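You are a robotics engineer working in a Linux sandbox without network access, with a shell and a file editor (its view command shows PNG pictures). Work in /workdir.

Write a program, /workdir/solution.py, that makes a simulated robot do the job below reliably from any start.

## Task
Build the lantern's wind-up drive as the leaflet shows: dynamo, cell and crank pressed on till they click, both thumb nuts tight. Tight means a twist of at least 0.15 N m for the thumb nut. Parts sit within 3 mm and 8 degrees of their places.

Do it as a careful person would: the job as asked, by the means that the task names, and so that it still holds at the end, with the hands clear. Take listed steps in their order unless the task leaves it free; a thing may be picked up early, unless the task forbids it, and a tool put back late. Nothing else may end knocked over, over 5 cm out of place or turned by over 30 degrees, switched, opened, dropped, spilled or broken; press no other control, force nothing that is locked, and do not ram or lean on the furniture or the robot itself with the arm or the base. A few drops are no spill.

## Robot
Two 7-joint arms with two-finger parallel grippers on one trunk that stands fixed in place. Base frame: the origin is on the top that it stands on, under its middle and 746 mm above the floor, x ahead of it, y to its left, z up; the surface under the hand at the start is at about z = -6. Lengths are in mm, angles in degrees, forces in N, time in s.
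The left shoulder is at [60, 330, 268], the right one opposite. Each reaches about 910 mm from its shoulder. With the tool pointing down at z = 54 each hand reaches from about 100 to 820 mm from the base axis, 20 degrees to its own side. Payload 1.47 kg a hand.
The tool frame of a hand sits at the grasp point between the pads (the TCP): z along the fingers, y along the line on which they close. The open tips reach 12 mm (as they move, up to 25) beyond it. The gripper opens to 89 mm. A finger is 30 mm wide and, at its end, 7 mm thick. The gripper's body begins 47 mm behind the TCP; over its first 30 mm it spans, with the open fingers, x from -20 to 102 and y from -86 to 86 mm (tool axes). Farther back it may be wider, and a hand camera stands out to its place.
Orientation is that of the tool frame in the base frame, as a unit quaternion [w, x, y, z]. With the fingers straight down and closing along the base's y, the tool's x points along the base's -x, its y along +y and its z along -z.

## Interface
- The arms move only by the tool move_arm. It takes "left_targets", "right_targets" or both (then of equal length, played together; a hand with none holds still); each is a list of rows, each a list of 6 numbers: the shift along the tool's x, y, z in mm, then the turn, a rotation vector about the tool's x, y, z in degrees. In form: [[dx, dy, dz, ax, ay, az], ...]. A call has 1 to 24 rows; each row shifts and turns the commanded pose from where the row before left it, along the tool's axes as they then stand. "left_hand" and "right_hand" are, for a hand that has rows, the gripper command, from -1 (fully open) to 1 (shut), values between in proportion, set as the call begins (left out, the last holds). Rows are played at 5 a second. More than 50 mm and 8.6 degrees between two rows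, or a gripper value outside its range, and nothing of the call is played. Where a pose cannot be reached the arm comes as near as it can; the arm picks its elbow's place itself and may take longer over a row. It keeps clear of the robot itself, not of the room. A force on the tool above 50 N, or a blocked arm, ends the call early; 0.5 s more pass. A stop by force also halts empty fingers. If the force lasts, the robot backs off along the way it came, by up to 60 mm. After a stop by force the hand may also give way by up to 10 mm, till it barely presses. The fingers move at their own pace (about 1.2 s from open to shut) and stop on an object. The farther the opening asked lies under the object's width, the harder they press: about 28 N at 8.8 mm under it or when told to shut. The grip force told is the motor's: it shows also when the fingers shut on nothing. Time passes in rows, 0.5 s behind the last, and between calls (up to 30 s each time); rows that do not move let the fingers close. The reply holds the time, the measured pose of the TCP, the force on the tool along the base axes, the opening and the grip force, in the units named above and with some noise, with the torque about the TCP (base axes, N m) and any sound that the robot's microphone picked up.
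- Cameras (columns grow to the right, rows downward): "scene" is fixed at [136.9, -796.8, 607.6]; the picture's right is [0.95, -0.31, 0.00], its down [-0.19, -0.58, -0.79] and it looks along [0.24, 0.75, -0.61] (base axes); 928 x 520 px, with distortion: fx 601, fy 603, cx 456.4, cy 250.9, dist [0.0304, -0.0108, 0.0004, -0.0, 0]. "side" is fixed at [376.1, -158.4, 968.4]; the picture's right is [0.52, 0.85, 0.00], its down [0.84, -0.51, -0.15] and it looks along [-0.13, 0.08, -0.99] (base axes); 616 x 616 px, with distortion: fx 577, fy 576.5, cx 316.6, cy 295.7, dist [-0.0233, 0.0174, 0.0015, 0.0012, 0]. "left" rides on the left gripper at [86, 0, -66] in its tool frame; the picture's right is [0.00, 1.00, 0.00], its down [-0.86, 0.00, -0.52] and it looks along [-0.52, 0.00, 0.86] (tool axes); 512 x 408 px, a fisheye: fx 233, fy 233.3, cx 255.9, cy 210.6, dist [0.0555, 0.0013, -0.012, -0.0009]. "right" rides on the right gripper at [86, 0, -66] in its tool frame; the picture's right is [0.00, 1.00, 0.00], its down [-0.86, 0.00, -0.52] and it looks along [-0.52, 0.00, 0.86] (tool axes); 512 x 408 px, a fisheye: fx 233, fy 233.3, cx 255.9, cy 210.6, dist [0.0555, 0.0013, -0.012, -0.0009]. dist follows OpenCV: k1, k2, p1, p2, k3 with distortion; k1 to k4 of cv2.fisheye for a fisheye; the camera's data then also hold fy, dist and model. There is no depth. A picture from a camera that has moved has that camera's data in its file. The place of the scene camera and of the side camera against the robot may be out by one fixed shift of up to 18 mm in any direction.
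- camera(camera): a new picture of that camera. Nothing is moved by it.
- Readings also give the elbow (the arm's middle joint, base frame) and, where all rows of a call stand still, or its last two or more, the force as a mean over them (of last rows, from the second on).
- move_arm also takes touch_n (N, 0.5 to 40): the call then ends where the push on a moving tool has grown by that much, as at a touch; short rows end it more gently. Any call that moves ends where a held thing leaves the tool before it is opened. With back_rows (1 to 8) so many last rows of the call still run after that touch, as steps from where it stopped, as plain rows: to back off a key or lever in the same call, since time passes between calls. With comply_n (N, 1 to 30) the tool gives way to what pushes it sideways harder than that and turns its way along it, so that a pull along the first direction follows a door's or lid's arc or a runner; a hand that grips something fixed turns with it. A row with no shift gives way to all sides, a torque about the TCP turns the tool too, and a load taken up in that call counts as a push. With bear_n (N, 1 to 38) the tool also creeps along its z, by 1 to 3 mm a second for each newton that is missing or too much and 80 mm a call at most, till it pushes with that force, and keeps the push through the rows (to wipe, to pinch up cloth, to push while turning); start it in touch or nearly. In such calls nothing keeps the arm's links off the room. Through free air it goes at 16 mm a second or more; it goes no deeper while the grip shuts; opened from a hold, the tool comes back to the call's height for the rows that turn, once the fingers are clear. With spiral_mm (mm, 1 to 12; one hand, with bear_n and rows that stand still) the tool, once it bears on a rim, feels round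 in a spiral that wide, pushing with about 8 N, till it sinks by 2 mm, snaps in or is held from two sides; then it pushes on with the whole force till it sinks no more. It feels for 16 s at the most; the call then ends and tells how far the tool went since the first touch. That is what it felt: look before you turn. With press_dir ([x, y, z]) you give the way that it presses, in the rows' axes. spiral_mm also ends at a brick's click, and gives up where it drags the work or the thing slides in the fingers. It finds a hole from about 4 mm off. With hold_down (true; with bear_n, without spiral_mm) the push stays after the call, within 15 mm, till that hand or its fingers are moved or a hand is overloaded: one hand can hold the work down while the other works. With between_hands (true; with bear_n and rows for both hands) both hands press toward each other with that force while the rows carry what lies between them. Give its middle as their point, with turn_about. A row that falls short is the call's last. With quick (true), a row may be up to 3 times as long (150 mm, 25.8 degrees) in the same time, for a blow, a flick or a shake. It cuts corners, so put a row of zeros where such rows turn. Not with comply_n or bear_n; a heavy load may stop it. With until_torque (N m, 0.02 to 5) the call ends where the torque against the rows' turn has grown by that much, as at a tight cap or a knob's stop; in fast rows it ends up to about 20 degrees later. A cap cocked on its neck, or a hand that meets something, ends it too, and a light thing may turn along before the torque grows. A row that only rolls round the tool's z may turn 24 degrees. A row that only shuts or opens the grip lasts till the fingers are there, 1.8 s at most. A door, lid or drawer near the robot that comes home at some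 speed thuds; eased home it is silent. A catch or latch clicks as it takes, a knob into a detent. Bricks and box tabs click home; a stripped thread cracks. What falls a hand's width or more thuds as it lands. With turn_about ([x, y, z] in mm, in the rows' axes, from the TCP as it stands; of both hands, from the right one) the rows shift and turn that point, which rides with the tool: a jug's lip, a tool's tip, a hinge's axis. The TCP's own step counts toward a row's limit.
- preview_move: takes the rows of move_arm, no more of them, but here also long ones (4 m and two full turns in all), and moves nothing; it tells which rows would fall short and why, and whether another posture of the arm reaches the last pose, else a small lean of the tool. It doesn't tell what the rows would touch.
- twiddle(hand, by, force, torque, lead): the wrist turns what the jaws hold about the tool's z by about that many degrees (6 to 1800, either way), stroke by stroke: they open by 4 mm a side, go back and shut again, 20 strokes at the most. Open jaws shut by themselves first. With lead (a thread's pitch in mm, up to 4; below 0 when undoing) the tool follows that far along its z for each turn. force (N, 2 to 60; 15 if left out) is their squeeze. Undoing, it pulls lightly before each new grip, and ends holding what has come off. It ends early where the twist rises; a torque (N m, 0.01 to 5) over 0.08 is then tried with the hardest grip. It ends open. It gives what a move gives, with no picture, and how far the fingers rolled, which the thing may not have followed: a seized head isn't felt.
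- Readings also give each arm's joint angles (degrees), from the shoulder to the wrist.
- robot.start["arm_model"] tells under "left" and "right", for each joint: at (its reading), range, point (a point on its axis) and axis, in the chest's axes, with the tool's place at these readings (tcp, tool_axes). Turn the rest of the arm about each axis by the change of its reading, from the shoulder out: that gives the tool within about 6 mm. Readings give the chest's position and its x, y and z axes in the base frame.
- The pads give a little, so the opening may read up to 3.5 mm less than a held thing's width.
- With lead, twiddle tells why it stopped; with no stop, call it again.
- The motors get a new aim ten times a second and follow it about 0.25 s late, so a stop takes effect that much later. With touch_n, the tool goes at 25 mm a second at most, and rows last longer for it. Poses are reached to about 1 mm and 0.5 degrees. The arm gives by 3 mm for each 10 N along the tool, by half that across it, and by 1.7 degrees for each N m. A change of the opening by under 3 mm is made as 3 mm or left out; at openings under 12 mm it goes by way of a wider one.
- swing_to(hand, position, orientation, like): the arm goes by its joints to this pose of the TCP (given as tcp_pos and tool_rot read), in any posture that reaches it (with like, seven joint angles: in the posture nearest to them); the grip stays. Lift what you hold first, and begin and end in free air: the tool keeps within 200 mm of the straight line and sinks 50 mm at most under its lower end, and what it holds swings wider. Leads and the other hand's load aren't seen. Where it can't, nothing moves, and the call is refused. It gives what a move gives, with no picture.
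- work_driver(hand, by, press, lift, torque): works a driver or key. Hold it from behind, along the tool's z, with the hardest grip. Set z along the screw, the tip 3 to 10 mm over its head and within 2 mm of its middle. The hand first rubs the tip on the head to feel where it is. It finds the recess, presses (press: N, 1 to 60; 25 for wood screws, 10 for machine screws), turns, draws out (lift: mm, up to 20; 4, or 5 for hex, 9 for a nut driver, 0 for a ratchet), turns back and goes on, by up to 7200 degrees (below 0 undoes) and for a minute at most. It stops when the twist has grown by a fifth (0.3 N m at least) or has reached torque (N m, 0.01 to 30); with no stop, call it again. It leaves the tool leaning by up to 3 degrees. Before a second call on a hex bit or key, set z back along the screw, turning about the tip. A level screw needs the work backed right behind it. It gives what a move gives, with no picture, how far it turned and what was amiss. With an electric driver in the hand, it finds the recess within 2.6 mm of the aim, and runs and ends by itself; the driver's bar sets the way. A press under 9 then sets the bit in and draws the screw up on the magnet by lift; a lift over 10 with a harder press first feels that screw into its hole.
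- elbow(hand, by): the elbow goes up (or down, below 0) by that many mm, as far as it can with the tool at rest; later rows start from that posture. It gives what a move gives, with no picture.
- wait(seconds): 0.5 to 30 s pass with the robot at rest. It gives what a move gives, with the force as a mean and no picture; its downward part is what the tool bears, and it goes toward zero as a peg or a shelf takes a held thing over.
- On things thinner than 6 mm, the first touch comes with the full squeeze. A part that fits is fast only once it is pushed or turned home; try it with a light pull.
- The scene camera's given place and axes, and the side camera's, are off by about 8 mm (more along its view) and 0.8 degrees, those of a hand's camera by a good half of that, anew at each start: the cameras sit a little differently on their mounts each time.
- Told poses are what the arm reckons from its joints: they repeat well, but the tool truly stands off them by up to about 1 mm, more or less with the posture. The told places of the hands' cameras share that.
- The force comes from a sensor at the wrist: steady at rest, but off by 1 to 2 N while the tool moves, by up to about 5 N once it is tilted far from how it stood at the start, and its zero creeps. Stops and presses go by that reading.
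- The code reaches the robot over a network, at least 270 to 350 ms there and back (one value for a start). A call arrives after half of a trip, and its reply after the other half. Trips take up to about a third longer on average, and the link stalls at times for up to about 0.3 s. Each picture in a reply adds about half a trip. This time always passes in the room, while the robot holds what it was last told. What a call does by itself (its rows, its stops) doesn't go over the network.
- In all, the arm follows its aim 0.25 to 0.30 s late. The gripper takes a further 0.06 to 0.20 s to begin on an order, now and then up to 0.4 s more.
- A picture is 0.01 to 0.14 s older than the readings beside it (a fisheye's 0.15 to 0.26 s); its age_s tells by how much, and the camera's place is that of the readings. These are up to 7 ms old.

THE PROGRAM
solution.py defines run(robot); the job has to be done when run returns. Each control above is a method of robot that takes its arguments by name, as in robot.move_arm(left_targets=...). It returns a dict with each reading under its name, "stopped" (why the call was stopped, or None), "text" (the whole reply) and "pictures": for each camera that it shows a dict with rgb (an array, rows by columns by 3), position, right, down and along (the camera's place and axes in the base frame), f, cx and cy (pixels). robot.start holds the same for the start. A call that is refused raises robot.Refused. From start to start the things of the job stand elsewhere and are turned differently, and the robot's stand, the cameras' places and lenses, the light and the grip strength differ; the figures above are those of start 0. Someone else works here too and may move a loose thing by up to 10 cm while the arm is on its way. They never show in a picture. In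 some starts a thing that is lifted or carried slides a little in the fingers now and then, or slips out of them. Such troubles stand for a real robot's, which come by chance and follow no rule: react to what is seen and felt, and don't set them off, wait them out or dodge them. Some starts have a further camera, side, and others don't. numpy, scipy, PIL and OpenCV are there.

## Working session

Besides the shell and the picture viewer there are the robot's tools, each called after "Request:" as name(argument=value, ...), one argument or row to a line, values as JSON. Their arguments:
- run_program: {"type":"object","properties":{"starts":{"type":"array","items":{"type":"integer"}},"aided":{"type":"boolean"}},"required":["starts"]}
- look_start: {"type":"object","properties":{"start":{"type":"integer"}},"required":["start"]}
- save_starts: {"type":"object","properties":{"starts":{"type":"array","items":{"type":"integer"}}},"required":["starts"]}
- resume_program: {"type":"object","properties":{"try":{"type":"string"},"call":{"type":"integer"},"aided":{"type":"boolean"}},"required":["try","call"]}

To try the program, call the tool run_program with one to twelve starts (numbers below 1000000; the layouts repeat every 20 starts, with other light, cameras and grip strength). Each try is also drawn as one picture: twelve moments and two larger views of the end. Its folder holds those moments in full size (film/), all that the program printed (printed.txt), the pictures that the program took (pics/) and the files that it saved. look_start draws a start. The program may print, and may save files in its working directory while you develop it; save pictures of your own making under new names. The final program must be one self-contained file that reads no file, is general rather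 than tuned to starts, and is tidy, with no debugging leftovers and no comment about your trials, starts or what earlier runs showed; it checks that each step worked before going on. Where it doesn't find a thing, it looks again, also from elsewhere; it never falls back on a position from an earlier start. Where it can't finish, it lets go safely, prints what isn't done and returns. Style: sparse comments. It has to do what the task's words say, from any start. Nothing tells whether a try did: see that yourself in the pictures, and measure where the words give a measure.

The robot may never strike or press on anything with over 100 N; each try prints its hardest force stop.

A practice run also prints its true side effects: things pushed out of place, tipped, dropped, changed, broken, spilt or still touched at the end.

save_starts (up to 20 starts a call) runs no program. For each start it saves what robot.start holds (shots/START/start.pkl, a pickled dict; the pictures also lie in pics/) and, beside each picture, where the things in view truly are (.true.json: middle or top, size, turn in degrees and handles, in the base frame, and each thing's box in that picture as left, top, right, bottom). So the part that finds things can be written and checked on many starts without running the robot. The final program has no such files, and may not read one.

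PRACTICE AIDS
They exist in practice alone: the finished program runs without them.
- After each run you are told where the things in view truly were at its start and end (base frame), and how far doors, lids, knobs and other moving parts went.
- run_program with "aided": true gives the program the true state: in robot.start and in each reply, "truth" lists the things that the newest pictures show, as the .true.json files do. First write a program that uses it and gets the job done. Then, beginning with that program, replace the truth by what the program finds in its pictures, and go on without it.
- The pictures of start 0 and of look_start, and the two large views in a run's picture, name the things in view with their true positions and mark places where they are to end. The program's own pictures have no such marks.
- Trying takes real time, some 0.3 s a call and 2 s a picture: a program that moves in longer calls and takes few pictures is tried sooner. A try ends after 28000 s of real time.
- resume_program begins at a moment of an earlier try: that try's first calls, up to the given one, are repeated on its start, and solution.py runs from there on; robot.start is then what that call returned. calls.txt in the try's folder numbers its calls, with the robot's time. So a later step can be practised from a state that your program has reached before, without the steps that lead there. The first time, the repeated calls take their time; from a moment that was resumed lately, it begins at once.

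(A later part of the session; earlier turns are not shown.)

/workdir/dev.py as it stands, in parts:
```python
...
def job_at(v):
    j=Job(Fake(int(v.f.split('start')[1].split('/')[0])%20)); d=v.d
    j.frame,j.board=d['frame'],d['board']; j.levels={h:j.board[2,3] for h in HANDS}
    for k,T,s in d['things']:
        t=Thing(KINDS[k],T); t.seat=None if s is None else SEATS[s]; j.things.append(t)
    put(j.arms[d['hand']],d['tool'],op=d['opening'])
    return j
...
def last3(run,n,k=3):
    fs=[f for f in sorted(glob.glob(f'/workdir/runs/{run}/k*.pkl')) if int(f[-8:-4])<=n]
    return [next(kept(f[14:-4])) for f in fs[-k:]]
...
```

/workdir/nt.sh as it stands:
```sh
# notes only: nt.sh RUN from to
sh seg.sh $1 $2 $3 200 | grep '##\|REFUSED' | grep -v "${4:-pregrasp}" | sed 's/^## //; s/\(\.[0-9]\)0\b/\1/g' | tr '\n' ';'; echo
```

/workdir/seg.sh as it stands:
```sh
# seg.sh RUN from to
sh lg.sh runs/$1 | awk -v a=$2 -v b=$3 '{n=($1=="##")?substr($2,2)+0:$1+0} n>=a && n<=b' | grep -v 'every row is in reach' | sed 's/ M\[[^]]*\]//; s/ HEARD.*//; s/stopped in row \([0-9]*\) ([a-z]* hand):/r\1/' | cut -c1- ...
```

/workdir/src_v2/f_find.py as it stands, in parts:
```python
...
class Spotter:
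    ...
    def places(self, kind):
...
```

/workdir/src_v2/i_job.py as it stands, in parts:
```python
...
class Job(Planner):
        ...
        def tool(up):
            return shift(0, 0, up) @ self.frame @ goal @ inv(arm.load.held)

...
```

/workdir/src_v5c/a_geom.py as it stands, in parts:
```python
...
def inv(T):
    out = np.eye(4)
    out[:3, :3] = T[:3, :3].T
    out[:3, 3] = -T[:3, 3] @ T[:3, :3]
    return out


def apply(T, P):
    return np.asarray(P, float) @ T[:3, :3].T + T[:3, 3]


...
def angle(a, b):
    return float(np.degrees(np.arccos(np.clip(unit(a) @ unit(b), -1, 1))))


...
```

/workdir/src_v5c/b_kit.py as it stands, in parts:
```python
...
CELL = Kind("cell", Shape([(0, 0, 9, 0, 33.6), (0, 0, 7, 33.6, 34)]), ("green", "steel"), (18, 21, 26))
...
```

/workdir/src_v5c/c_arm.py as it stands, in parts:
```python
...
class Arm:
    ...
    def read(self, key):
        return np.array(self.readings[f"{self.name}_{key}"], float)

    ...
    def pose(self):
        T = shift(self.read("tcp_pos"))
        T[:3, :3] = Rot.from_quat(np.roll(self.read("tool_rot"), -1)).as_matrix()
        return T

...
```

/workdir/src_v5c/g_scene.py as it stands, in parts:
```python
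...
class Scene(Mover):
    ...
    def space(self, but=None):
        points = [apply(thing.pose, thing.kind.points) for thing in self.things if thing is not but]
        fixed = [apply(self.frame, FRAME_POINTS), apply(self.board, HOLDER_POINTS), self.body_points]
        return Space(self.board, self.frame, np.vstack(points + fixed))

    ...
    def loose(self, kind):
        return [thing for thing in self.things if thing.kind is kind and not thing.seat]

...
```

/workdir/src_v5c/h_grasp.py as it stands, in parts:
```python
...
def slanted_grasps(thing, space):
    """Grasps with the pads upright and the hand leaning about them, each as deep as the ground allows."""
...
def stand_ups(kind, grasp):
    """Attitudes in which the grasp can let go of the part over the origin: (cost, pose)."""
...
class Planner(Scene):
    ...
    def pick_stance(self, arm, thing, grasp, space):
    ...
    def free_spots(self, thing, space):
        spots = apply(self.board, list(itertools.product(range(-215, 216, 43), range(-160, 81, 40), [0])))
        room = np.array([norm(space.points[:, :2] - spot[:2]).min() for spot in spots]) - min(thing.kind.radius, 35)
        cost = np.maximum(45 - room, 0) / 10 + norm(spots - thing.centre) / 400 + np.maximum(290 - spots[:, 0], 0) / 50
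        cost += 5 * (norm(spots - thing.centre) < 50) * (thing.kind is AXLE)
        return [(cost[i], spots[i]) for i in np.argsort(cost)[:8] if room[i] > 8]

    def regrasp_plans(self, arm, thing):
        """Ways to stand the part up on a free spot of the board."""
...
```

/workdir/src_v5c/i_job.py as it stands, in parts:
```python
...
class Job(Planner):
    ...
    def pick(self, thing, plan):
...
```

Request:
run_program(
  starts=[212,213,214,215,216,217,218,219,220,221,222,223],
)

```text
start 212: the program ran to its end; ended at 1487 s after 654 calls; force stops 0; side effects: none; picture: runs/018_start212/film.png
truly, at the start (base frame, mm): axle middle [239.0, 163.0, 32.0], turned -93.0 degrees; axle middle [236.0, 118.0, 32.0], turned -93.0 degrees; axle middle [233.0, 73.0, 32.0], turned -93.0 degrees; yellow gear middle [166.0, 63.0, 7.0], turned -43.0 degrees; blue gear middle [191.0, 168.0, 9.0], turned -20.0 degrees; white gear middle [192.0, -254.0, 18.0], turned -146.0 degrees; top plate middle [224.0, -77.0, 14.0], turned -93.0 degrees; dynamo middle [427.0, 215.0, 6.0], turned -55.0 degrees; storage cell middle [335.0, 286.0, -1.0], turned 75.0 degrees; thumb nut middle [266.0, -97.0, 5.0], turned 72.0 degrees; thumb nut middle [457.0, -205.0, 5.0], turned -9.0 degrees; lantern crank middle [165.0, -168.0, 8.0], turned 62.0 degrees; leaflet middle [594.0, -74.0, 132.0], turned -93.0 degrees; lantern drive frame middle [366.0, -60.0, 38.0], turned -93.0 degrees; project board middle [430.0, -64.0, 5.0], turned -93.0 degrees
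truly, at the end (base frame, mm): axle middle [363.0, -103.0, 38.0], turned -62.0 degrees; axle middle [365.0, -71.0, 38.0], turned -142.0 degrees; axle middle [367.0, -38.0, 38.0], turned -50.0 degrees; yellow gear middle [367.0, -39.0, 39.0], turned 47.0 degrees; blue gear middle [365.0, -71.0, 49.0], turned -99.0 degrees; white gear middle [363.0, -104.0, 68.0], turned 119.0 degrees; top plate middle [366.0, -60.0, 64.0], turned -94.0 degrees; dynamo middle [369.0, -6.0, 22.0], turned -97.0 degrees; storage cell middle [336.0, 1.0, 23.0], turned -44.0 degrees; thumb nut middle [371.0, 29.0, 72.0], turned -3.0 degrees; thumb nut middle [360.0, -151.0, 72.0], turned -21.0 degrees; lantern crank middle [361.0, -121.0, 94.0], turned -95.0 degrees
Trying again: the dynamo is not where it was
Done: the drive is built, its three press fits have clicked and both nuts are tight.
calls 654 cpu 203 clock 1486.0

start 213: the program ran to its end; ended at 1936 s after 828 calls; force stops 0; side effects: none; picture: runs/018_start213/film.png
truly, at the start (base frame, mm): axle middle [191.0, 310.0, 41.0], turned -84.0 degrees; axle middle [196.0, 265.0, 41.0], turned -84.0 degrees; axle middle [201.0, 220.0, 41.0], turned -84.0 degrees; yellow gear middle [414.0, 328.0, 17.0], turned 39.0 degrees; blue gear middle [233.0, 338.0, 17.0], turned 85.0 degrees; white gear middle [373.0, -157.0, 25.0], turned -2.0 degrees; top plate middle [218.0, 71.0, 22.0], turned -84.0 degrees; dynamo middle [169.0, 51.0, 24.0], turned -29.0 degrees; storage cell middle [450.0, 112.0, 17.0], turned 103.0 degrees; thumb nut middle [164.0, 109.0, 13.0], turned -144.0 degrees; thumb nut middle [459.0, -55.0, 13.0], turned -1.0 degrees; lantern crank middle [468.0, -177.0, 8.0], turned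 -11.0 degrees; leaflet middle [581.0, 136.0, 141.0], turned -84.0 degrees; lantern drive frame middle [354.0, 111.0, 46.0], turned -84.0 degrees; project board middle [419.0, 119.0, 13.0], turned -84.0 degrees
truly, at the end (base frame, mm): axle middle [361.0, 65.0, 47.0], turned -130.0 degrees; axle middle [357.0, 98.0, 47.0], turned -114.0 degrees; axle middle [354.0, 130.0, 47.0], turned -39.0 degrees; yellow gear middle [354.0, 130.0, 47.0], turned 3.0 degrees; blue gear middle [358.0, 97.0, 57.0], turned 13.0 degrees; white gear middle [361.0, 65.0, 77.0], turned 3.0 degrees; top plate middle [356.0, 108.0, 72.0], turned -84.0 degrees; dynamo middle [351.0, 162.0, 30.0], turned 86.0 degrees; storage cell middle [316.0, 164.0, 31.0], turned -136.0 degrees; thumb nut middle [347.0, 197.0, 80.0], turned -132.0 degrees; thumb nut middle [366.0, 18.0, 80.0], turned 11.0 degrees; lantern crank middle [363.0, 48.0, 103.0], turned -84.0 degrees
Trying again: the cell slipped out
Trying again: the yellow gear has moved
Trying again: the yellow gear is not where it was
Trying again: the crank slipped out
Done: the drive is built, its three press fits have clicked and both nuts are tight.
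calls 828 cpu 323 clock 1935.3

start 214: the program ran to its end; ended at 1844 s after 759 calls; force stops 0; side effects: none; picture: runs/018_start214/film.png
truly, at the start (base frame, mm): axle middle [178.0, 226.0, 34.0], turned -97.0 degrees; axle middle [172.0, 181.0, 34.0], turned -97.0 degrees; axle middle [167.0, 137.0, 34.0], turned -97.0 degrees; yellow gear middle [289.0, 266.0, 8.0], turned -153.0 degrees; blue gear middle [375.0, 197.0, 11.0], turned 10.0 degrees; white gear middle [256.0, -271.0, 18.0], turned 42.0 degrees; top plate middle [149.0, -12.0, 16.0], turned -97.0 degrees; dynamo middle [84.0, 182.0, 6.0], turned 88.0 degrees; storage cell middle [447.0, 261.0, 1.0], turned 21.0 degrees; thumb nut middle [76.0, -70.0, 4.0], turned 70.0 degrees; thumb nut middle [182.0, -154.0, 7.0], turned -167.0 degrees; lantern crank middle [218.0, 154.0, 10.0], turned 141.0 degrees; leaflet middle [518.0, -31.0, 134.0], turned -97.0 degrees; project board middle [356.0, -12.0, 7.0], turned -97.0 degrees; lantern drive frame middle [291.0, -4.0, 39.0], turned -97.0 degrees
truly, at the end (base frame, mm): axle middle [285.0, -47.0, 40.0], turned -142.0 degrees; axle middle [289.0, -14.0, 40.0], turned -114.0 degrees; axle middle [293.0, 18.0, 40.0], turned -50.0 degrees; yellow gear middle [293.0, 18.0, 40.0], turned -157.0 degrees; blue gear middle [289.0, -15.0, 50.0], turned -41.0 degrees; white gear middle [285.0, -47.0, 70.0], turned 37.0 degrees; top plate middle [290.0, -4.0, 65.0], turned -97.0 degrees; dynamo middle [297.0, 50.0, 23.0], turned -72.0 degrees; storage cell middle [264.0, 59.0, 24.0], turned -132.0 degrees; thumb nut middle [301.0, 85.0, 73.0], turned 6.0 degrees; thumb nut middle [279.0, -94.0, 73.0], turned -179.0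 degrees; lantern crank middle [283.0, -65.0, 96.0], turned -95.0 degrees
Done: the drive is built, its three press fits have clicked and both nuts are tight.
calls 759 cpu 307 clock 1843.6

start 215: the program ran to its end; ended at 1659 s after 684 calls; force stops 0; side effects: none; picture: runs/018_start215/film.png
truly, at the start (base frame, mm): axle middle [218.0, 201.0, 35.0], turned -94.0 degrees; axle middle [215.0, 156.0, 35.0], turned -94.0 degrees; axle middle [211.0, 111.0, 35.0], turned -94.0 degrees; yellow gear middle [333.0, 227.0, 11.0], turned 133.0 degrees; blue gear middle [471.0, 224.0, 11.0], turned 116.0 degrees; white gear middle [126.0, -124.0, 19.0], turned 22.0 degrees; top plate middle [200.0, -38.0, 16.0], turned -94.0 degrees; dynamo middle [431.0, 3.0, 18.0], turned -98.0 degrees; storage cell middle [170.0, 211.0, 11.0], turned 72.0 degrees; thumb nut middle [424.0, -98.0, 7.0], turned -32.0 degrees; thumb nut middle [247.0, -130.0, 7.0], turned -1.0 degrees; lantern crank middle [128.0, -51.0, 5.0], turned -61.0 degrees; leaflet middle [570.0, -41.0, 134.0], turned -94.0 degrees; lantern drive frame middle [342.0, -24.0, 40.0], turned -94.0 degrees; project board middle [407.0, -29.0, 7.0], turned -94.0 degrees
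truly, at the end (base frame, mm): axle middle [341.0, -70.0, 41.0], turned -129.0 degrees; axle middle [343.0, -37.0, 41.0], turned -63.0 degrees; axle middle [344.0, -4.0, 41.0], turned -62.0 degrees; yellow gear middle [344.0, -4.0, 41.0], turned 100.0 degrees; blue gear middle [342.0, -37.0, 51.0], turned 69.0 degrees; white gear middle [341.0, -70.0, 71.0], turned 80.0 degrees; top plate middle [343.0, -27.0, 66.0], turned -92.0 degrees; dynamo middle [346.0, 28.0, 24.0], turned -130.0 degrees; storage cell middle [312.0, 35.0, 25.0], turned -11.0 degrees; thumb nut middle [339.0, -117.0, 74.0], turned 6.0 degrees; thumb nut middle [347.0, 63.0, 74.0], turned -42.0 degrees; lantern crank middle [341.0, -88.0, 96.0], turned -90.0 degrees
Done: the drive is built, its three press fits have clicked and both nuts are tight.
calls 684 cpu 303 clock 1659.2

start 216: the program ran to its end; ended at 1350 s after 595 calls; force stops 0; side effects: none; picture: runs/018_start216/film.png
truly, at the start (base frame, mm): axle middle [247.0, 245.0, 35.0], turned -92.0 degrees; axle middle [245.0, 200.0, 35.0], turned -92.0 degrees; axle middle [244.0, 155.0, 35.0], turned -92.0 degrees; yellow gear middle [450.0, 295.0, 8.0], turned 25.0 degrees; blue gear middle [374.0, 305.0, 7.0], turned -169.0 degrees; white gear middle [409.0, -251.0, 17.0], turned 4.0 degrees; top plate middle [239.0, 5.0, 16.0], turned -92.0 degrees; dynamo middle [181.0, 7.0, 18.0], turned 24.0 degrees; storage cell middle [469.0, -45.0, 11.0], turned 145.0 degrees; thumb nut middle [195.0, -244.0, -2.0], turned -89.0 degrees; thumb nut middle [188.0, -172.0, 7.0], turned -29.0 degrees; lantern crank middle [456.0, -120.0, 10.0], turned 94.0 degrees; leaflet middle [609.0, 19.0, 134.0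], turned -92.0 degrees; lantern drive frame middle [380.0, 26.0, 40.0], turned -92.0 degrees; project board middle [445.0, 24.0, 7.0], turned -92.0 degrees
truly, at the end (base frame, mm): axle middle [247.0, 245.0, 35.0], turned -92.0 degrees; axle middle [245.0, 200.0, 35.0], turned -92.0 degrees; axle middle [244.0, 155.0, 35.0], turned -92.0 degrees; yellow gear middle [450.0, 295.0, 8.0], turned 25.0 degrees; blue gear middle [375.0, 305.0, 7.0], turned -169.0 degrees; white gear middle [409.0, -251.0, 17.0], turned 4.0 degrees; top plate middle [239.0, 5.0, 16.0], turned -92.0 degrees; dynamo middle [382.0, 82.0, 24.0], turned 22.0 degrees; storage cell middle [424.0, 197.0, 19.0], turned 55.0 degrees; thumb nut middle [195.0, -244.0, -2.0], turned -89.0 degrees; thumb nut middle [188.0, -172.0, 7.0], turned -29.0 degrees; lantern crank middle [456.0, -120.0, 10.0], turned 94.0 degrees
Trying again: the cell does not come upright
Trying again: the cell does not come upright
Stopped because the cell does not come upright. Not fitted: cell, axle, axle, axle, yellow gear, blue gear, white gear, top plate, thumb nut, thumb nut, crank.
calls 595 cpu 436 clock 1349.1

start 217: the program ran to its end; ended at 1614 s after 685 calls; force stops 0; side effects: none; picture: runs/018_start217/film.png
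truly, at the start (base frame, mm): axle middle [196.0, 219.0, 35.0], turned -88.0 degrees; axle middle [197.0, 174.0, 35.0], turned -88.0 degrees; axle middle [198.0, 129.0, 35.0], turned -88.0 degrees; yellow gear middle [306.0, 243.0, 11.0], turned -138.0 degrees; blue gear middle [464.0, 271.0, 11.0], turned 54.0 degrees; white gear middle [321.0, -192.0, 21.0], turned 90.0 degrees; top plate middle [202.0, -21.0, 16.0], turned -88.0 degrees; dynamo middle [130.0, -65.0, 13.0], turned -96.0 degrees; storage cell middle [157.0, -13.0, 11.0], turned -111.0 degrees; thumb nut middle [449.0, -241.0, 7.0], turned -45.0 degrees; thumb nut middle [209.0, -251.0, 7.0], turned 76.0 degrees; lantern crank middle [365.0, -265.0, 6.0], turned -9.0 degrees; leaflet middle [570.0, 15.0, 135.0], turned -88.0 degrees; lantern drive frame middle [342.0, 8.0, 40.0], turned -88.0 degrees; project board middle [407.0, 10.0, 7.0], turned -88.0 degrees
truly, at the end (base frame, mm): axle middle [342.0, -36.0, 41.0], turned -91.0 degrees; axle middle [342.0, -3.0, 41.0], turned -118.0 degrees; axle middle [342.0, 29.0, 41.0], turned -89.0 degrees; yellow gear middle [342.0, 29.0, 41.0], turned -168.0 degrees; blue gear middle [342.0, -3.0, 51.0], turned 35.0 degrees; white gear middle [343.0, -37.0, 71.0], turned 121.0 degrees; top plate middle [342.0, 6.0, 66.0], turned -90.0 degrees; dynamo middle [342.0, 62.0, 24.0], turned -168.0 degrees; storage cell middle [308.0, 67.0, 25.0], turned -39.0 degrees; thumb nut middle [342.0, -83.0, 74.0], turned -85.0 degrees; thumb nut middle [342.0, 97.0, 74.0], turned 47.0 degrees; lantern crank middle [343.0, -54.0, 97.0], turned -89.0 degrees
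Done: the drive is built, its three press fits have clicked and both nuts are tight.
calls 685 cpu 264 clock 1613.9

start 218: the program ran to its end; ended at 1810 s after 787 calls; force stops 0; side effects: none; picture: runs/018_start218/film.png
truly, at the start (base frame, mm): axle middle [163.0, 125.0, 34.0], turned -84.0 degrees; axle middle [168.0, 81.0, 34.0], turned -84.0 degrees; axle middle [173.0, 36.0, 34.0], turned -84.0 degrees; yellow gear middle [311.0, 98.0, 10.0], turned 95.0 degrees; blue gear middle [399.0, 213.0, 7.0], turned 123.0 degrees; white gear middle [413.0, -299.0, 20.0], turned 57.0 degrees; top plate middle [189.0, -113.0, 15.0], turned -84.0 degrees; dynamo middle [316.0, 162.0, 17.0], turned -180.0 degrees; storage cell middle [139.0, -180.0, 10.0], turned -142.0 degrees; thumb nut middle [428.0, -73.0, 6.0], turned -80.0 degrees; thumb nut middle [495.0, -324.0, 2.0], turned -57.0 degrees; lantern crank middle [208.0, -328.0, 9.0], turned -51.0 degrees; leaflet middle [553.0, -48.0, 133.0], turned -84.0 degrees; lantern drive frame middle [326.0, -73.0, 39.0], turned -84.0 degrees; project board middle [390.0, -66.0, 6.0], turned -84.0 degrees
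truly, at the end (base frame, mm): axle middle [308.0, -111.0, 40.0], turned -127.0 degrees; axle middle [311.0, -79.0, 40.0], turned -125.0 degrees; axle middle [314.0, -46.0, 40.0], turned -137.0 degrees; yellow gear middle [314.0, -46.0, 40.0], turned 90.0 degrees; blue gear middle [311.0, -79.0, 50.0], turned 102.0 degrees; white gear middle [308.0, -112.0, 70.0], turned 22.0 degrees; top plate middle [312.0, -69.0, 65.0], turned -96.0 degrees; dynamo middle [317.0, -14.0, 23.0], turned 159.0 degrees; storage cell middle [284.0, -6.0, 24.0], turned 103.0 degrees; thumb nut middle [321.0, 21.0, 73.0], turned -141.0 degrees; thumb nut middle [303.0, -158.0, 73.0], turned -30.0 degrees; lantern crank middle [307.0, -129.0, 95.0], turned -95.0 degrees
Trying again: the cell slipped out
Trying again: the frame is not where it was
Done: the drive is built, its three press fits have clicked and both nuts are tight.
calls 787 cpu 304 clock 1809.7

start 219: the program ran to its end; ended at 1487 s after 654 calls; force stops 0; side effects: none; picture: runs/018_start219/film.png
truly, at the start (base frame, mm): axle middle [260.0, 123.0, 38.0], turned -91.0 degrees; axle middle [259.0, 78.0, 38.0], turned -91.0 degrees; axle middle [258.0, 33.0, 38.0], turned -91.0 degrees; yellow gear middle [403.0, 55.0, 14.0], turned 9.0 degrees; blue gear middle [405.0, 178.0, 11.0], turned 98.0 degrees; white gear middle [456.0, -266.0, 24.0], turned 48.0 degrees; top plate middle [255.0, -117.0, 19.0], turned -91.0 degrees; dynamo middle [334.0, 194.0, 10.0], turned -4.0 degrees; storage cell middle [212.0, 59.0, 14.0], turned 155.0 degrees; thumb nut middle [485.0, -133.0, 10.0], turned -39.0 degrees; thumb nut middle [441.0, -368.0, 8.0], turned -7.0 degrees; lantern crank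 middle [322.0, -318.0, 14.0], turned 26.0 degrees; lantern drive frame middle [396.0, -95.0, 43.0], turned -91.0 degrees; project board middle [461.0, -96.0, 10.0], turned -91.0 degrees; leaflet middle [625.0, -99.0, 138.0], turned -91.0 degrees
truly, at the end (base frame, mm): axle middle [390.0, -139.0, 44.0], turned -60.0 degrees; axle middle [391.0, -106.0, 44.0], turned -52.0 degrees; axle middle [392.0, -74.0, 44.0], turned -46.0 degrees; yellow gear middle [392.0, -74.0, 44.0], turned 8.0 degrees; blue gear middle [391.0, -106.0, 54.0], turned 100.0 degrees; white gear middle [390.0, -139.0, 74.0], turned 32.0 degrees; top plate middle [391.0, -95.0, 69.0], turned -91.0 degrees; dynamo middle [392.0, -41.0, 27.0], turned -95.0 degrees; storage cell middle [358.0, -36.0, 28.0], turned 68.0 degrees; thumb nut middle [390.0, -186.0, 77.0], turned -17.0 degrees; thumb nut middle [393.0, -7.0, 77.0], turned -44.0 degrees; lantern crank middle [390.0, -156.0, 100.0], turned -91.0 degrees
Done: the drive is built, its three press fits have clicked and both nuts are tight.
calls 654 cpu 221 clock 1486.6

start 220: the program ran to its end; ended at 1746 s after 790 calls; force stops 0; side effects: none; picture: runs/018_start220/film.png
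truly, at the start (base frame, mm): axle middle [239.0, 56.0, 34.0], turned -87.0 degrees; axle middle [241.0, 11.0, 34.0], turned -87.0 degrees; axle middle [244.0, -34.0, 34.0], turned -87.0 degrees; yellow gear middle [392.0, 126.0, 6.0], turned 164.0 degrees; blue gear middle [446.0, 26.0, 10.0], turned 113.0 degrees; white gear middle [215.0, -392.0, 20.0], turned -54.0 degrees; top plate middle [253.0, -184.0, 15.0], turned -87.0 degrees; dynamo middle [486.0, -87.0, 17.0], turned -31.0 degrees; storage cell middle [292.0, 125.0, 0.0], turned 121.0 degrees; thumb nut middle [282.0, -36.0, 6.0], turned -101.0 degrees; thumb nut middle [207.0, -330.0, 6.0], turned 15.0 degrees; lantern crank middle [474.0, -366.0, 9.0], turned -168.0 degrees; lantern drive frame middle [391.0, -150.0, 39.0], turned -87.0 degrees; leaflet middle [619.0, -137.0, 133.0], turned -87.0 degrees; project board middle [456.0, -146.0, 6.0], turned -87.0 degrees
truly, at the end (base frame, mm): axle middle [384.0, -186.0, 40.0], turned -129.0 degrees; axle middle [382.0, -153.0, 40.0], turned -128.0 degrees; axle middle [379.0, -121.0, 40.0], turned -41.0 degrees; yellow gear middle [379.0, -121.0, 40.0], turned 167.0 degrees; blue gear middle [382.0, -153.0, 50.0], turned 132.0 degrees; white gear middle [384.0, -186.0, 69.0], turned -95.0 degrees; top plate middle [381.0, -143.0, 65.0], turned -86.0 degrees; dynamo middle [377.0, -89.0, 23.0], turned -42.0 degrees; storage cell middle [342.0, -86.0, 24.0], turned 138.0 degrees; thumb nut middle [374.0, -54.0, 73.0], turned -136.0 degrees; thumb nut middle [388.0, -233.0, 73.0], turned 29.0 degrees; lantern crank middle [385.0, -204.0, 95.0], turned -88.0 degrees
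Trying again: the dynamo slipped out
Trying again: the crank is not where it was
Done: the drive is built, its three press fits have clicked and both nuts are tight.
calls 790 cpu 300 clock 1745.6

start 221: the program ran to its end; ended at 1725 s after 725 calls; force stops 0; side effects: none; picture: runs/018_start221/film.png
truly, at the start (base frame, mm): axle middle [160.0, 158.0, 33.0], turned -86.0 degrees; axle middle [164.0, 113.0, 33.0], turned -86.0 degrees; axle middle [167.0, 68.0, 33.0], turned -86.0 degrees; yellow gear middle [283.0, 229.0, 6.0], turned -76.0 degrees; blue gear middle [341.0, 154.0, 10.0], turned 62.0 degrees; white gear middle [400.0, -274.0, 19.0], turned -158.0 degrees; top plate middle [179.0, -81.0, 15.0], turned -86.0 degrees; dynamo middle [163.0, 226.0, 7.0], turned 70.0 degrees; storage cell middle [124.0, 17.0, 9.0], turned -87.0 degrees; thumb nut middle [336.0, -279.0, 6.0], turned -8.0 degrees; thumb nut middle [492.0, -289.0, 6.0], turned 92.0 degrees; lantern crank middle [295.0, -193.0, 9.0], turned -126.0 degrees; leaflet middle [544.0, -28.0, 133.0], turned -86.0 degrees; project board middle [381.0, -41.0, 6.0], turned -86.0 degrees; lantern drive frame middle [316.0, -46.0, 38.0], turned -86.0 degrees
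truly, at the end (base frame, mm): axle middle [315.0, -87.0, 39.0], turned -118.0 degrees; axle middle [313.0, -55.0, 39.0], turned -37.0 degrees; axle middle [311.0, -22.0, 39.0], turned -42.0 degrees; yellow gear middle [310.0, -22.0, 39.0], turned -73.0 degrees; blue gear middle [313.0, -54.0, 49.0], turned 36.0 degrees; white gear middle [316.0, -88.0, 69.0], turned -121.0 degrees; top plate middle [312.0, -45.0, 64.0], turned -86.0 degrees; dynamo middle [308.0, 10.0, 22.0], turned 60.0 degrees; storage cell middle [274.0, 12.0, 24.0], turned 52.0 degrees; thumb nut middle [319.0, -135.0, 72.0], turned -18.0 degrees; thumb nut middle [305.0, 45.0, 72.0], turned 106.0 degrees; lantern crank middle [317.0, -106.0, 95.0], turned -85.0 degrees
Done: the drive is built, its three press fits have clicked and both nuts are tight.
calls 725 cpu 282 clock 1725.0

start 222: the program ran to its end; ended at 1639 s after 677 calls; force stops 0; side effects: none; picture: runs/018_start222/film.png
truly, at the start (base frame, mm): axle middle [205.0, 247.0, 33.0], turned -96.0 degrees; axle middle [200.0, 202.0, 33.0], turned -96.0 degrees; axle middle [196.0, 158.0, 33.0], turned -96.0 degrees; yellow gear middle [278.0, 256.0, 9.0], turned 60.0 degrees; blue gear middle [441.0, 287.0, 5.0], turned -68.0 degrees; white gear middle [291.0, -182.0, 19.0], turned 165.0 degrees; top plate middle [181.0, 8.0, 14.0], turned -96.0 degrees; dynamo middle [209.0, 306.0, 11.0], turned 179.0 degrees; storage cell middle [403.0, -79.0, 9.0], turned 24.0 degrees; thumb nut middle [407.0, 7.0, 5.0], turned -79.0 degrees; thumb nut middle [399.0, -262.0, 2.0], turned 166.0 degrees; lantern crank middle [112.0, -35.0, 5.0], turned -157.0 degrees; leaflet middle [550.0, -4.0, 132.0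], turned -96.0 degrees; project board middle [387.0, 13.0, 5.0], turned -96.0 degrees; lantern drive frame middle [323.0, 19.0, 38.0], turned -96.0 degrees
truly, at the end (base frame, mm): axle middle [307.0, -23.0, 39.0], turned -161.0 degrees; axle middle [313.0, 10.0, 39.0], turned -159.0 degrees; axle middle [319.0, 41.0, 39.0], turned -56.0 degrees; yellow gear middle [319.0, 42.0, 39.0], turned 110.0 degrees; blue gear middle [313.0, 9.0, 49.0], turned -65.0 degrees; white gear middle [308.0, -23.0, 69.0], turned 156.0 degrees; top plate middle [316.0, 20.0, 64.0], turned -100.0 degrees; dynamo middle [325.0, 73.0, 22.0], turned 55.0 degrees; storage cell middle [293.0, 84.0, 23.0], turned -39.0 degrees; thumb nut middle [299.0, -69.0, 72.0], turned -38.0 degrees; thumb nut middle [332.0, 108.0, 72.0], turned -125.0 degrees; lantern crank middle [304.0, -39.0, 94.0], turned -103.0 degrees
Done: the drive is built, its three press fits have clicked and both nuts are tight.
calls 677 cpu 288 clock 1638.1

start 223: the program ran to its end; ended at 1620 s after 730 calls; force stops 0; side effects: none; picture: runs/018_start223/film.png
truly, at the start (base frame, mm): axle middle [233.0, 134.0, 34.0], turned -92.0 degrees; axle middle [231.0, 89.0, 34.0], turned -92.0 degrees; axle middle [229.0, 44.0, 34.0], turned -92.0 degrees; yellow gear middle [341.0, 153.0, 11.0], turned 132.0 degrees; blue gear middle [248.0, 198.0, 7.0], turned 180.0 degrees; white gear middle [491.0, -348.0, 20.0], turned -168.0 degrees; top plate middle [222.0, -106.0, 16.0], turned -92.0 degrees; dynamo middle [178.0, -80.0, 17.0], turned -154.0 degrees; storage cell middle [421.0, 195.0, 1.0], turned 29.0 degrees; thumb nut middle [220.0, -315.0, 7.0], turned 126.0 degrees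; thumb nut middle [267.0, 28.0, 7.0], turned -9.0 degrees; lantern crank middle [328.0, -319.0, 10.0], turned 154.0 degrees; leaflet middle [592.0, -97.0, 134.0], turned -92.0 degrees; project board middle [428.0, -90.0, 7.0], turned -92.0 degrees; lantern drive frame middle [363.0, -87.0, 40.0], turned -92.0 degrees
truly, at the end (base frame, mm): axle middle [363.0, -129.0, 40.0], turned -36.0 degrees; axle middle [365.0, -96.0, 40.0], turned -59.0 degrees; axle middle [368.0, -64.0, 40.0], turned -93.0 degrees; yellow gear middle [368.0, -64.0, 41.0], turned 97.0 degrees; blue gear middle [365.0, -96.0, 51.0], turned 175.0 degrees; white gear middle [363.0, -130.0, 70.0], turned -154.0 degrees; top plate middle [367.0, -86.0, 66.0], turned -94.0 degrees; dynamo middle [370.0, -32.0, 24.0], turned 126.0 degrees; storage cell middle [337.0, -24.0, 25.0], turned -142.0 degrees; thumb nut middle [359.0, -176.0, 74.0], turned 49.0 degrees; thumb nut middle [373.0, 3.0, 74.0], turned -37.0 degrees; lantern crank middle [362.0, -147.0, 96.0], turned -93.0 degrees
Trying again: a thumb nut is not tight
Done: the drive is built, its three press fits have clicked and both nuts are tight.
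calls 730 cpu 215 clock 1619.9
```

```bash
cd /workdir; sh nt.sh 018_start216 115 330 'pregrasp\|frame' | sed 's/\(\.[0-9]\)[0-9]/\1/g; s/inspect cell/I/g; s/plan cell/P/g' | cut -c1-3800
```

```text
@116 press 16 1.2 [];@118 press 27 -0.1 [snap];@121 seated dynamo 1 0.3 [-0.0,0.0,-1.3] 90.0;@130 I 0.9 [468.4,-43.6,9.1] 90.8 [0.8,1.7,-1.1] -1.4;@133 P right False [1.4,1.8,1.4] lean 0.0 64.8 left 25.1 [0.0,0.0,26.0] 18;@158 I 0.7 [475.9,189.4,11.6] 95.9 [11.6,-6.4,-9.1] -0.2;@164 P right False [0.3,0.0,0.0] lean 0.0 0.0 left 90.0 [0.0,0.0,26.0] 18;@188 I 0.8 [467.0,195.1,9.2] 89.2 [1.4,-0.2,-3.1] -1.2;@191 P left False [0.8,0.0,0.0] lean 0.0 0.0 left 90.0 [0.0,-0.0,17.0] 34.0;@211 I 0.8 [465.2,193.9,9.1] 88.7 [0.1,-0.4,-0.8] -1.3;@216 P left False [0.8,0.0,0.0] lean 0.0 0.0 left 90.0 [0.0,-0.0,17.0] 34.0;@236 I 0.9 [466.0,196.5,8.9] 87.5 [0.7,1.0,-1.1] -2.0;@244 P right False [1.4,0.0,0.0] lean 0.0 0.0 left 90.0 [0.0,0.0,26.0] 18;@267 I 0.8 [466.5,195.7,9.6] 92.0 [0.5,-0.2,-1.8] -1.1;@272 P left False [0.7,3.0,0.0] lean 0.0 0.0 left 90.0 [0.0,-0.0,17.0] 34.0;@283 TROUBLE the cell does not come upright;@300 I 0.9 [465.7,196.1,9.5] 88.1 [0.0,0.5,-0.5] -1.1;@304 P left False [1.1,3.1,0.1] lean 10.0 10.0 left 90.0 [0.0,-0.0,17.0] 34.0;@324 I 0.8 [465.0,194.7,8.8] 88.5 [-0.1,-0.2,-1.4] -1.6;@328 P left False [1.4,4.8,0.0] lean 0.0 0.0 left 90.0 [0.0,-0.0,17.0] 34.0;
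```

```bash
cd /workdir && cat > /tmp/s.py <<'E'
exec(open('dev.py').read())
v=last3('018_start216',193,1)[0]; j=job_at(v); t=j.loose(CELL)[0]
print(v.f,t.centre,t.pose[:3,2],apply(inv(j.board),t.centre))
sp=j.space(t)
print([(round(c,1),apply(inv(j.board),s)[:2]) for c,s in j.free_spots(t,sp)])
for arm in j.arms.values():
    ways=[(g.cost+c,g,T) for g in slanted_grasps(t,sp) for c,T in stand_ups(CELL,g)]
    seen=set();o=[]
    for c,g,T in sorted(ways,key=lambda w:w[0]):
        key=(round(angle((g.pose@g.tool)[:3,2],-Z)),round(angle(T[:3,2],Z)),g.width)
        if key in seen or c>21: continue
        p=j.pick_stance(arm,t,g,sp)
        if p: seen.add(key); o.append((round(c,1),key,round(p.cost,1)))
    print(arm.name,o[:12])
    print([(round(p.cost,1),round(angle(p.pick.tool[:3,2],-Z)),round(angle((p.places[0].tool@inv(p.grasp.tool))[:3,2],Z))) for p in j.regrasp_plans(arm,t)])
E
python3 - < /tmp/s.py | sed 's/np.float64//g; s/array//g'
```

```text
018_start216/k0192 [467.04 195.12   9.21] [ 0.88 -0.47 -0.  ] [-171.6    81.81    7.97]
[((0.0), ([-172.,   80.])), ((0.1), ([-172.,   40.])), ((0.2), ([-172.,    0.])), ((0.3), ([-172.,  -40.])), ((0.9), ([172.,   0.])), ((0.9), ([172., -40.])), ((1.0), ([215., -40.])), ((1.0), ([172., -80.]))]
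left [((20.8), (0, 90, 18), (2.0)), ((20.8), (0, 90, (34.0)), (1.8))]
[((27.0), 0, 90), ((27.0), 0, 90), ((27.0), 0, 90), ((27.0), 0, 90), ((27.0), 0, 90), ((27.0), 0, 90), ((27.0), 0, 90), ((27.0), 0, 90), ((27.1), 0, 90), ((26.9), 0, 90), ((26.6), 0, 90), ((26.1), 0, 90), ((25.7), 0, 90), ((25.4), 0, 90), ((25.1), 0, 90), ((24.9), 0, 90), ((24.9), 0, 90)]
right [((17.1), (20, 25, 18), (3.6)), ((20.8), (0, 90, 18), (0.0)), ((20.8), (0, 90, (34.0)), (1.8))]
[((25.3), 20, 25), ((24.7), 20, 25), ((24.4), 20, 25), ((24.9), 0, 90), ((24.9), 0, 90), ((24.9), 0, 90), ((24.9), 0, 90), ((24.9), 0, 90), ((24.9), 0, 90), ((24.9), 0, 90), ((24.9), 0, 90), ((24.9), 0, 90), ((26.9), 0, 90), ((26.6), 0, 90), ((26.1), 0, 90), ((25.7), 0, 90), ((25.4), 0, 90)]
```

```bash
cd /workdir && cat mc.py; sh nt.sh 018_start218 110 260 'pregrasp' | sed 's/\(\.[0-9]\)[0-9]/\1/g' | cut -c1-2200; L=$(find runs/018_start223 -name log.txt); grep -E "twists|TROUBLE|twiddle" $L | sed 's/ p\[.*g0.[0-9]//' | cut -c1-220
```

```text
# random placements: is there a plan?
exec(open('/workdir/plantest.py').read().split("for n in map(int")[0])
def case(i):
    rng=np.random.default_rng(i)
    while True:
        j=setup(int(rng.integers(20)),rng); o=setup(int(rng.integers(20)),rng)
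        c=[t for t in o.things if t.kind in PARTS[:8] and (apply(inv(o.board),t.centre)[1]<-170 or t.tilt>45)]
        t=c[rng.integers(len(c))]; T=j.board@shift(rng.uniform(-25,25)*(abs(apply(inv(o.board),t.centre)[0])<215),0,0)@inv(o.board)@t.pose; p=apply(T,t.kind.middle)
        th=j.loose(t.kind)[0]
        if norm(p[:2])<100 or min(norm(p[:2]-a.shoulder[:2]) for a in j.arms.values())<140 or j.space(th).tree.query(apply(T,t.kind.points))[0].min()<10: continue
        th.pose=T
        for seat in SEATS:
            if seat.kind is th.kind: return j,th,seat
            x=j.loose(seat.kind)[0]; x.seat=seat; x.pose=j.frame@seat.pose
if __name__=='__main__' and len(sys.argv)>2:
  for i in range(int(sys.argv[1]),int(sys.argv[2])):
    j,th,seat=case(i); t0=time.time(); ps=j.plans(th,seat,j.arms_for(th.centre))
    print(i,th.kind.name.replace(' ','_'),f'{ps[0].cost:.0f}' if ps else 'NOPLAN',th.centre.round(),apply(inv(j.board),th.centre).round(),round(th.tilt),f'{time.time()-t0:.0f}s',flush=True)
@110 frame 0.5 [0.5,1.1] -0.0;@114 entry [-0.0,0.2,2.8] [-0.0,-0.3,-0.2];@115 down [0.1,0.6,1.5] [-0.0,-0.3,-0.2];@118 frame 0.5 [-0.2,0.0] -0.0;@118 seated dynamo 1 0.2 [0.0,0.0,1.7] 75.0;@121 frame 0.5 [-0.1,0.4] 0.2;@121 seated dynamo 2 0.3 [-0.0,0.0,1.9] 75.0;@127 press 16 0.3 [snap];@131 frame 0.4 [0.2,-0.0] -0.1;@131 seated dynamo 1 0.4 [-0.0,-0.0,1.3] 75.0;@140 inspect cell 0.8 [140.8,-179.9,9.5] 89.2 [1.1,-0.2,-0.2] -0.7;@143 plan cell left False [7.0,2.2,2.5] lean 15.5 63.2 left 16.7 [0.0,0.0,26.0] 18;@150 TROUBLE the cell slipped out;@158 frame 0.4 [0.2,0.6] -0.1;@171 identify cell 0.7 [[376.6,-212.8,7.7],93.1];@184 inspect cell 0.8 [378.3,-213.3,10.0] 90.6 [1.7,-0.5,1.5] -0.3;@187 plan cell left False [1.4,1.6,0.6] lean 33.0 40.2 left 16.7 [0.0,0.0,26.0] 18;@213 inspect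 cell 0.8 [312.9,-286.2,17.8] 2.8 [2.5,3.6,-1.9] -0.1;@216 plan cell right True [0.0,0.6,0.4] lean 0.0 0.0 left 0.0 [0.0,0.0,25.0] 18;@225 frame 0.4 [0.4,-1.5] -0.1;@229 entry [-0.1,-0.7,7.3] [-0.3,0.0,-0.0];@230 down [0.2,-0.6,1.3] [-0.2,0.0,-0.1];@233 frame 0.4 [0.0,0.0] 0.0;@233 seated cell 1 0.4 [-0.0,-0.0,0.0] 165.0;@239 press 16 1.1 [];@241 press 27 0.4 [snap];@244 frame 0.5 [-1.1,0.2] -0.0;@244 seated cell 1 0.4 [0.0,-0.0,-0.7] 165.0;@253 inspect axle 0.3 [171.7,36.8,33.6] 0.3 [-1.7,0.3,0.1] 0.1;@256 plan axle right True [0.0,0.0,0.0] lean 0.0 0.0 left 0.0 [0.0,0.0,50.0] 6;
454 r twiddle {by:300,force:15,torque:0.06,lead:1.0} t805.9 fingers rolled: 300.0 | strokes: 3
461 r twiddle {by:1150,force:15,torque:0.06,lead:1.0} t878.2 fingers rolled: 1000.0 | strokes: 7
468 r twiddle {by:1150,force:15,torque:0.06,lead:1.0} t946.4 fingers rolled: 687.0 | strokes: 6 | stopped: the twist at the wrist rose to the torque asked for
## @483 twists 0.01 [0.00,0.00,-0.02,0.01,0.01,0.01,0.01,0.01]
## @498 twists 0.02 [0.00,0.01,0.01,0.01,0.01,0.00,0.00,0.01]
## @501 TROUBLE a thumb nut is not tight
514 r twiddle {by:1150,force:15,torque:0.06,lead:1.0} t1033.9 fingers rolled: 97.0 | strokes: 3 | stopped: the twist at the wrist rose to the torque asked for
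## @529 twists -0.01 [0.00,0.08,0.15,0.18,0.12,0.10,0.11,0.22]
## @540 twists 0.01 [0.00,0.16,0.21,0.24]
595 r twiddle {by:300,force:15,torque:0.06,lead:1.0} t1195.4 fingers rolled: 300.0 | strokes: 3
602 r twiddle {by:1150,force:15,torque:0.06,lead:1.0} t1268.0 fingers rolled: 980.0 | strokes: 6
609 r twiddle {by:1150,force:15,torque:0.06,lead:1.0} t1350.4 fingers rolled: 872.0 | strokes: 8 | stopped: the twist at the wrist rose to the torque asked for
## @619 twists -0.01 [0.00,0.27,0.24]
```

```bash
cd /workdir && L=$(find runs/018_start218 -name log.txt); grep -E "## .* frame " $L | awk '{s=$5; gsub(/[\[\]]/,"",s); split(s,a,","); if (a[1]^2+a[2]^2>9 || $6^2>2) print}' | tr '\n' ';'; echo; n=$(grep "TROUBLE the frame" $L | sed 's/## @\([0-9]*\).*/\1/'); grep -E "twists|twiddle" $L | sed 's/ p\[.*g0.[0-9]//' | cut -c1-170; for r in runs/01[78]_*; do grep -h "twists" $(find $r -name log.txt) | sed 's/.*\[0.00,//; s/0\.//g; s/\]//' | tr '\n' '/'; echo -n ' '; done; echo; grep -h inboss $(find runs/018_* -name log.txt) | sed 's/.*\[//; s/\]//' | awk -F, '{printf "%.1f ", sqrt($1^2+$2^2)}'; echo;  grep -h -B1 inboss $(find runs/018_* -name log.txt) | grep frame | awk '{printf "%s ",$4}'
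```

```text
## @588 frame 0.24 [-0.74,-13.18] -7.97;## @595 frame 0.39 [-0.32,-3.67] -2.90;
527 r twiddle {by:300,force:15,torque:0.06,lead:1.0} t988.7 fingers rolled: 300.0 | strokes: 3
534 r twiddle {by:1150,force:15,torque:0.06,lead:1.0} t1064.7 fingers rolled: 1000.0 | strokes: 7
541 r twiddle {by:1150,force:15,torque:0.06,lead:1.0} t1142.3 fingers rolled: 855.0 | strokes: 7 | stopped: the twist at the wrist rose to the torque asked for
## @556 twists 0.00 [0.00,0.23,0.16,0.18,0.12,0.08,0.08,-0.07]
## @571 twists 0.00 [0.00,0.05,0.08,0.19,0.05,0.16,0.17,0.18]
593 r twiddle {by:1150,force:15,torque:0.06,lead:1.0} t1232.5 fingers rolled: 0.0 | strokes: 2 | stopped: the twist at the wrist rose to the torque asked for
## @608 twists 0.00 [0.00,0.18,0.11,0.06,0.05,0.07,0.15,0.23]
## @618 twists -0.01 [0.00,0.24,0.21]
649 r twiddle {by:300,force:15,torque:0.06,lead:1.0} t1342.1 fingers rolled: 300.0 | strokes: 3
656 r twiddle {by:1150,force:15,torque:0.06,lead:1.0} t1420.3 fingers rolled: 1030.0 | strokes: 7
664 r twiddle {by:1150,force:15,torque:0.06,lead:1.0} t1504.6 fingers rolled: 814.0 | strokes: 8 | stopped: the twist at the wrist rose to the torque asked for
## @674 twists 0.00 [0.00,0.23,0.23]
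06,16,23,26/30,26/ 10,10,07,13,21,19,26/08,21,23/ 18,17,14,11,06,16,24/26,31/17,23,26/ 10,20,17,16,08,04,17/14,20,27,26/14,21,28/ 15,23,27/00,05,23,27/ 09,13,13,10,10,18,14/16,20,26,27/11,17,17,26,31/ 01,03,11,11,09,12,20/14,19,24,26/00,09,17,21,28/ 03,15,05,14,19,21,24/-03,12,-04,02,09,24,28/ 27,23/15,18,23,29/ 04,09,07,09,13,18,20/19,23,26/08,09,10,-02,06,20,27/21,30/ 21,28/07,18,13,26,25/ 10,07,12,16,22,24/19,24,22/ 17,23,26/06,13,06,09,18,20,24/ 12,10,08,15,19,20,25/19,29,27/28,26/ 21,18,16,10,05,17,23/19,21,25/ 23,21/22,23/  05,11,18,23,22/03,06,13,10,06,06,24/10,17,19,33,24/ 23,16,18,12,08,08,-07/05,08,19,05,16,17,18/18,11,06,05,07,15,23/24,21/23,23/ 08,09,12,17,20,26/02,10,09,16,17,23,26/ 16,27,31/21,13,12,04,12,22/ 06,17,17,21,23/10,15,15,11,09,13,16/26,24/ 23,24/22,25/ 00,-02,01,01,01,01,01/01,01,01,01,00,00,01/08,15,18,12,10,11,22/16,21,24/27,24/ 
1.0 0.2 0.3 0.4 1.0 1.5 0.2 1.4 0.7 1.1 0.4 0.6 0.6 0.7 0.8 0.6 0.6 0.4 0.7 1.0 0.4 0.9 0.3 0.6 0.7 0.8 1.2 0.5 0.3 1.1 1.3 1.2 0.8 
0.47 0.56 0.62 0.47 0.63 0.58 0.44 0.62 0.57 0.48 0.53 0.46 0.64 0.64 0.65 0.49 0.66 0.59 0.47 0.71 0.69 0.46 0.73 0.65 0.53 0.78 0.66 0.44 0.60 0.58 0.56 0.66 0.56 
```

```bash
cd /workdir && cat > /tmp/s.py <<'E'
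import re,glob,numpy as np
rows=[]
for r in sorted(glob.glob('runs/01[78]_*')):
    L=open(glob.glob(r+'/**/log.txt',recursive=True)[0]).read()
    for m in re.finditer(r'^(\d+) . move_arm \{\w+:\[0.0,0.0,0.0,0.0,0.0,3.6\]\} t\S+ p(\S+) F(\S+) M(\S+) o(\S+)',L,re.M):
        p,F,M=map(eval,m.group(2,3,4)); rows.append((*F,*M))
        if r.endswith('218') and int(m.group(1))<572: print(m.group(1),p,F,M,m.group(5))
a=np.array(rows)
for lo,hi in ((-9,-1.5),(-1.5,-.7),(-.7,0),(0,1),(1,2),(2,4),(4,20)):
    k=(a[:,2]>=lo)&(a[:,2]<hi)
    if k.any(): print(lo,hi,k.sum(),np.percentile(a[k,5],[25,50,90]).round(2))
E
python3 - < /tmp/s.py; grep -n "bear_n" exp*.py | head
```

```text
550 [318.8, 19.4, 95.2] [0.6, -0.1, 0.3] [0.01, 0.05, 0.23] 23.8
551 [319.0, 19.3, 95.2] [0.8, -0.2, 0.3] [-0.05, 0.06, 0.16] 23.8
552 [319.0, 19.3, 95.2] [0.2, -0.2, 0.3] [-0.02, 0.03, 0.18] 24.1
553 [318.8, 19.3, 95.5] [0.0, -0.5, 0.6] [-0.02, 0.02, 0.12] 24.1
554 [318.8, 19.3, 95.4] [0.5, -0.1, 0.1] [0.04, 0.06, 0.08] 24.1
555 [318.8, 19.3, 95.4] [0.3, -0.2, 0.1] [0.06, 0.07, 0.08] 23.8
556 [318.7, 19.3, 95.4] [0.3, 0.2, 0.0] [0.0, -0.01, -0.07] 23.8
565 [319.1, 19.4, 95.5] [0.4, 0.0, 0.1] [0.05, 0.06, 0.05] 23.8
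566 [318.9, 19.4, 95.5] [0.2, -0.2, 0.4] [-0.02, 0.02, 0.08] 23.1
567 [318.9, 19.4, 95.5] [0.3, 0.3, 0.0] [-0.04, -0.01, 0.19] 23.1
568 [318.8, 19.1, 95.5] [0.7, -0.7, -0.1] [0.01, -0.01, 0.05] 23.8
569 [319.2, 19.7, 95.6] [0.9, -0.2, -0.1] [-0.12, 0.06, 0.16] 23.8
570 [319.3, 19.5, 95.6] [1.1, -0.1, -0.1] [0.11, 0.02, 0.17] 23.8
571 [319.6, 19.2, 95.7] [1.0, -0.1, 0.0] [-0.08, 0.06, 0.18] 23.8
-1.5 -0.7 4 [0.23 0.26 0.29]
-0.7 0 69 [0.07 0.16 0.28]
0 1 191 [0.1  0.17 0.26]
1 2 15 [0.14 0.21 0.3 ]
2 4 1 [0.04 0.04 0.04]
exp1.py:25:        R.play([STILL] * 3, bear_n=push, spiral_mm=3); R.rest(); R.aim = R.pose
exp4.py:13:    R.play([STILL] * 8, bear_n=10)
exp4.py:15:        R.play([[0,0,0,0,0,1.0]] * 3 + [STILL] * 3, bear_n=10)
exp4.py:19:    R.play([STILL] * 8, bear_n=10)
exp4.py:20:    R.play([[0,0,0,0,0,1.0]] * 24, bear_n=10, until_torque=0.25)
```

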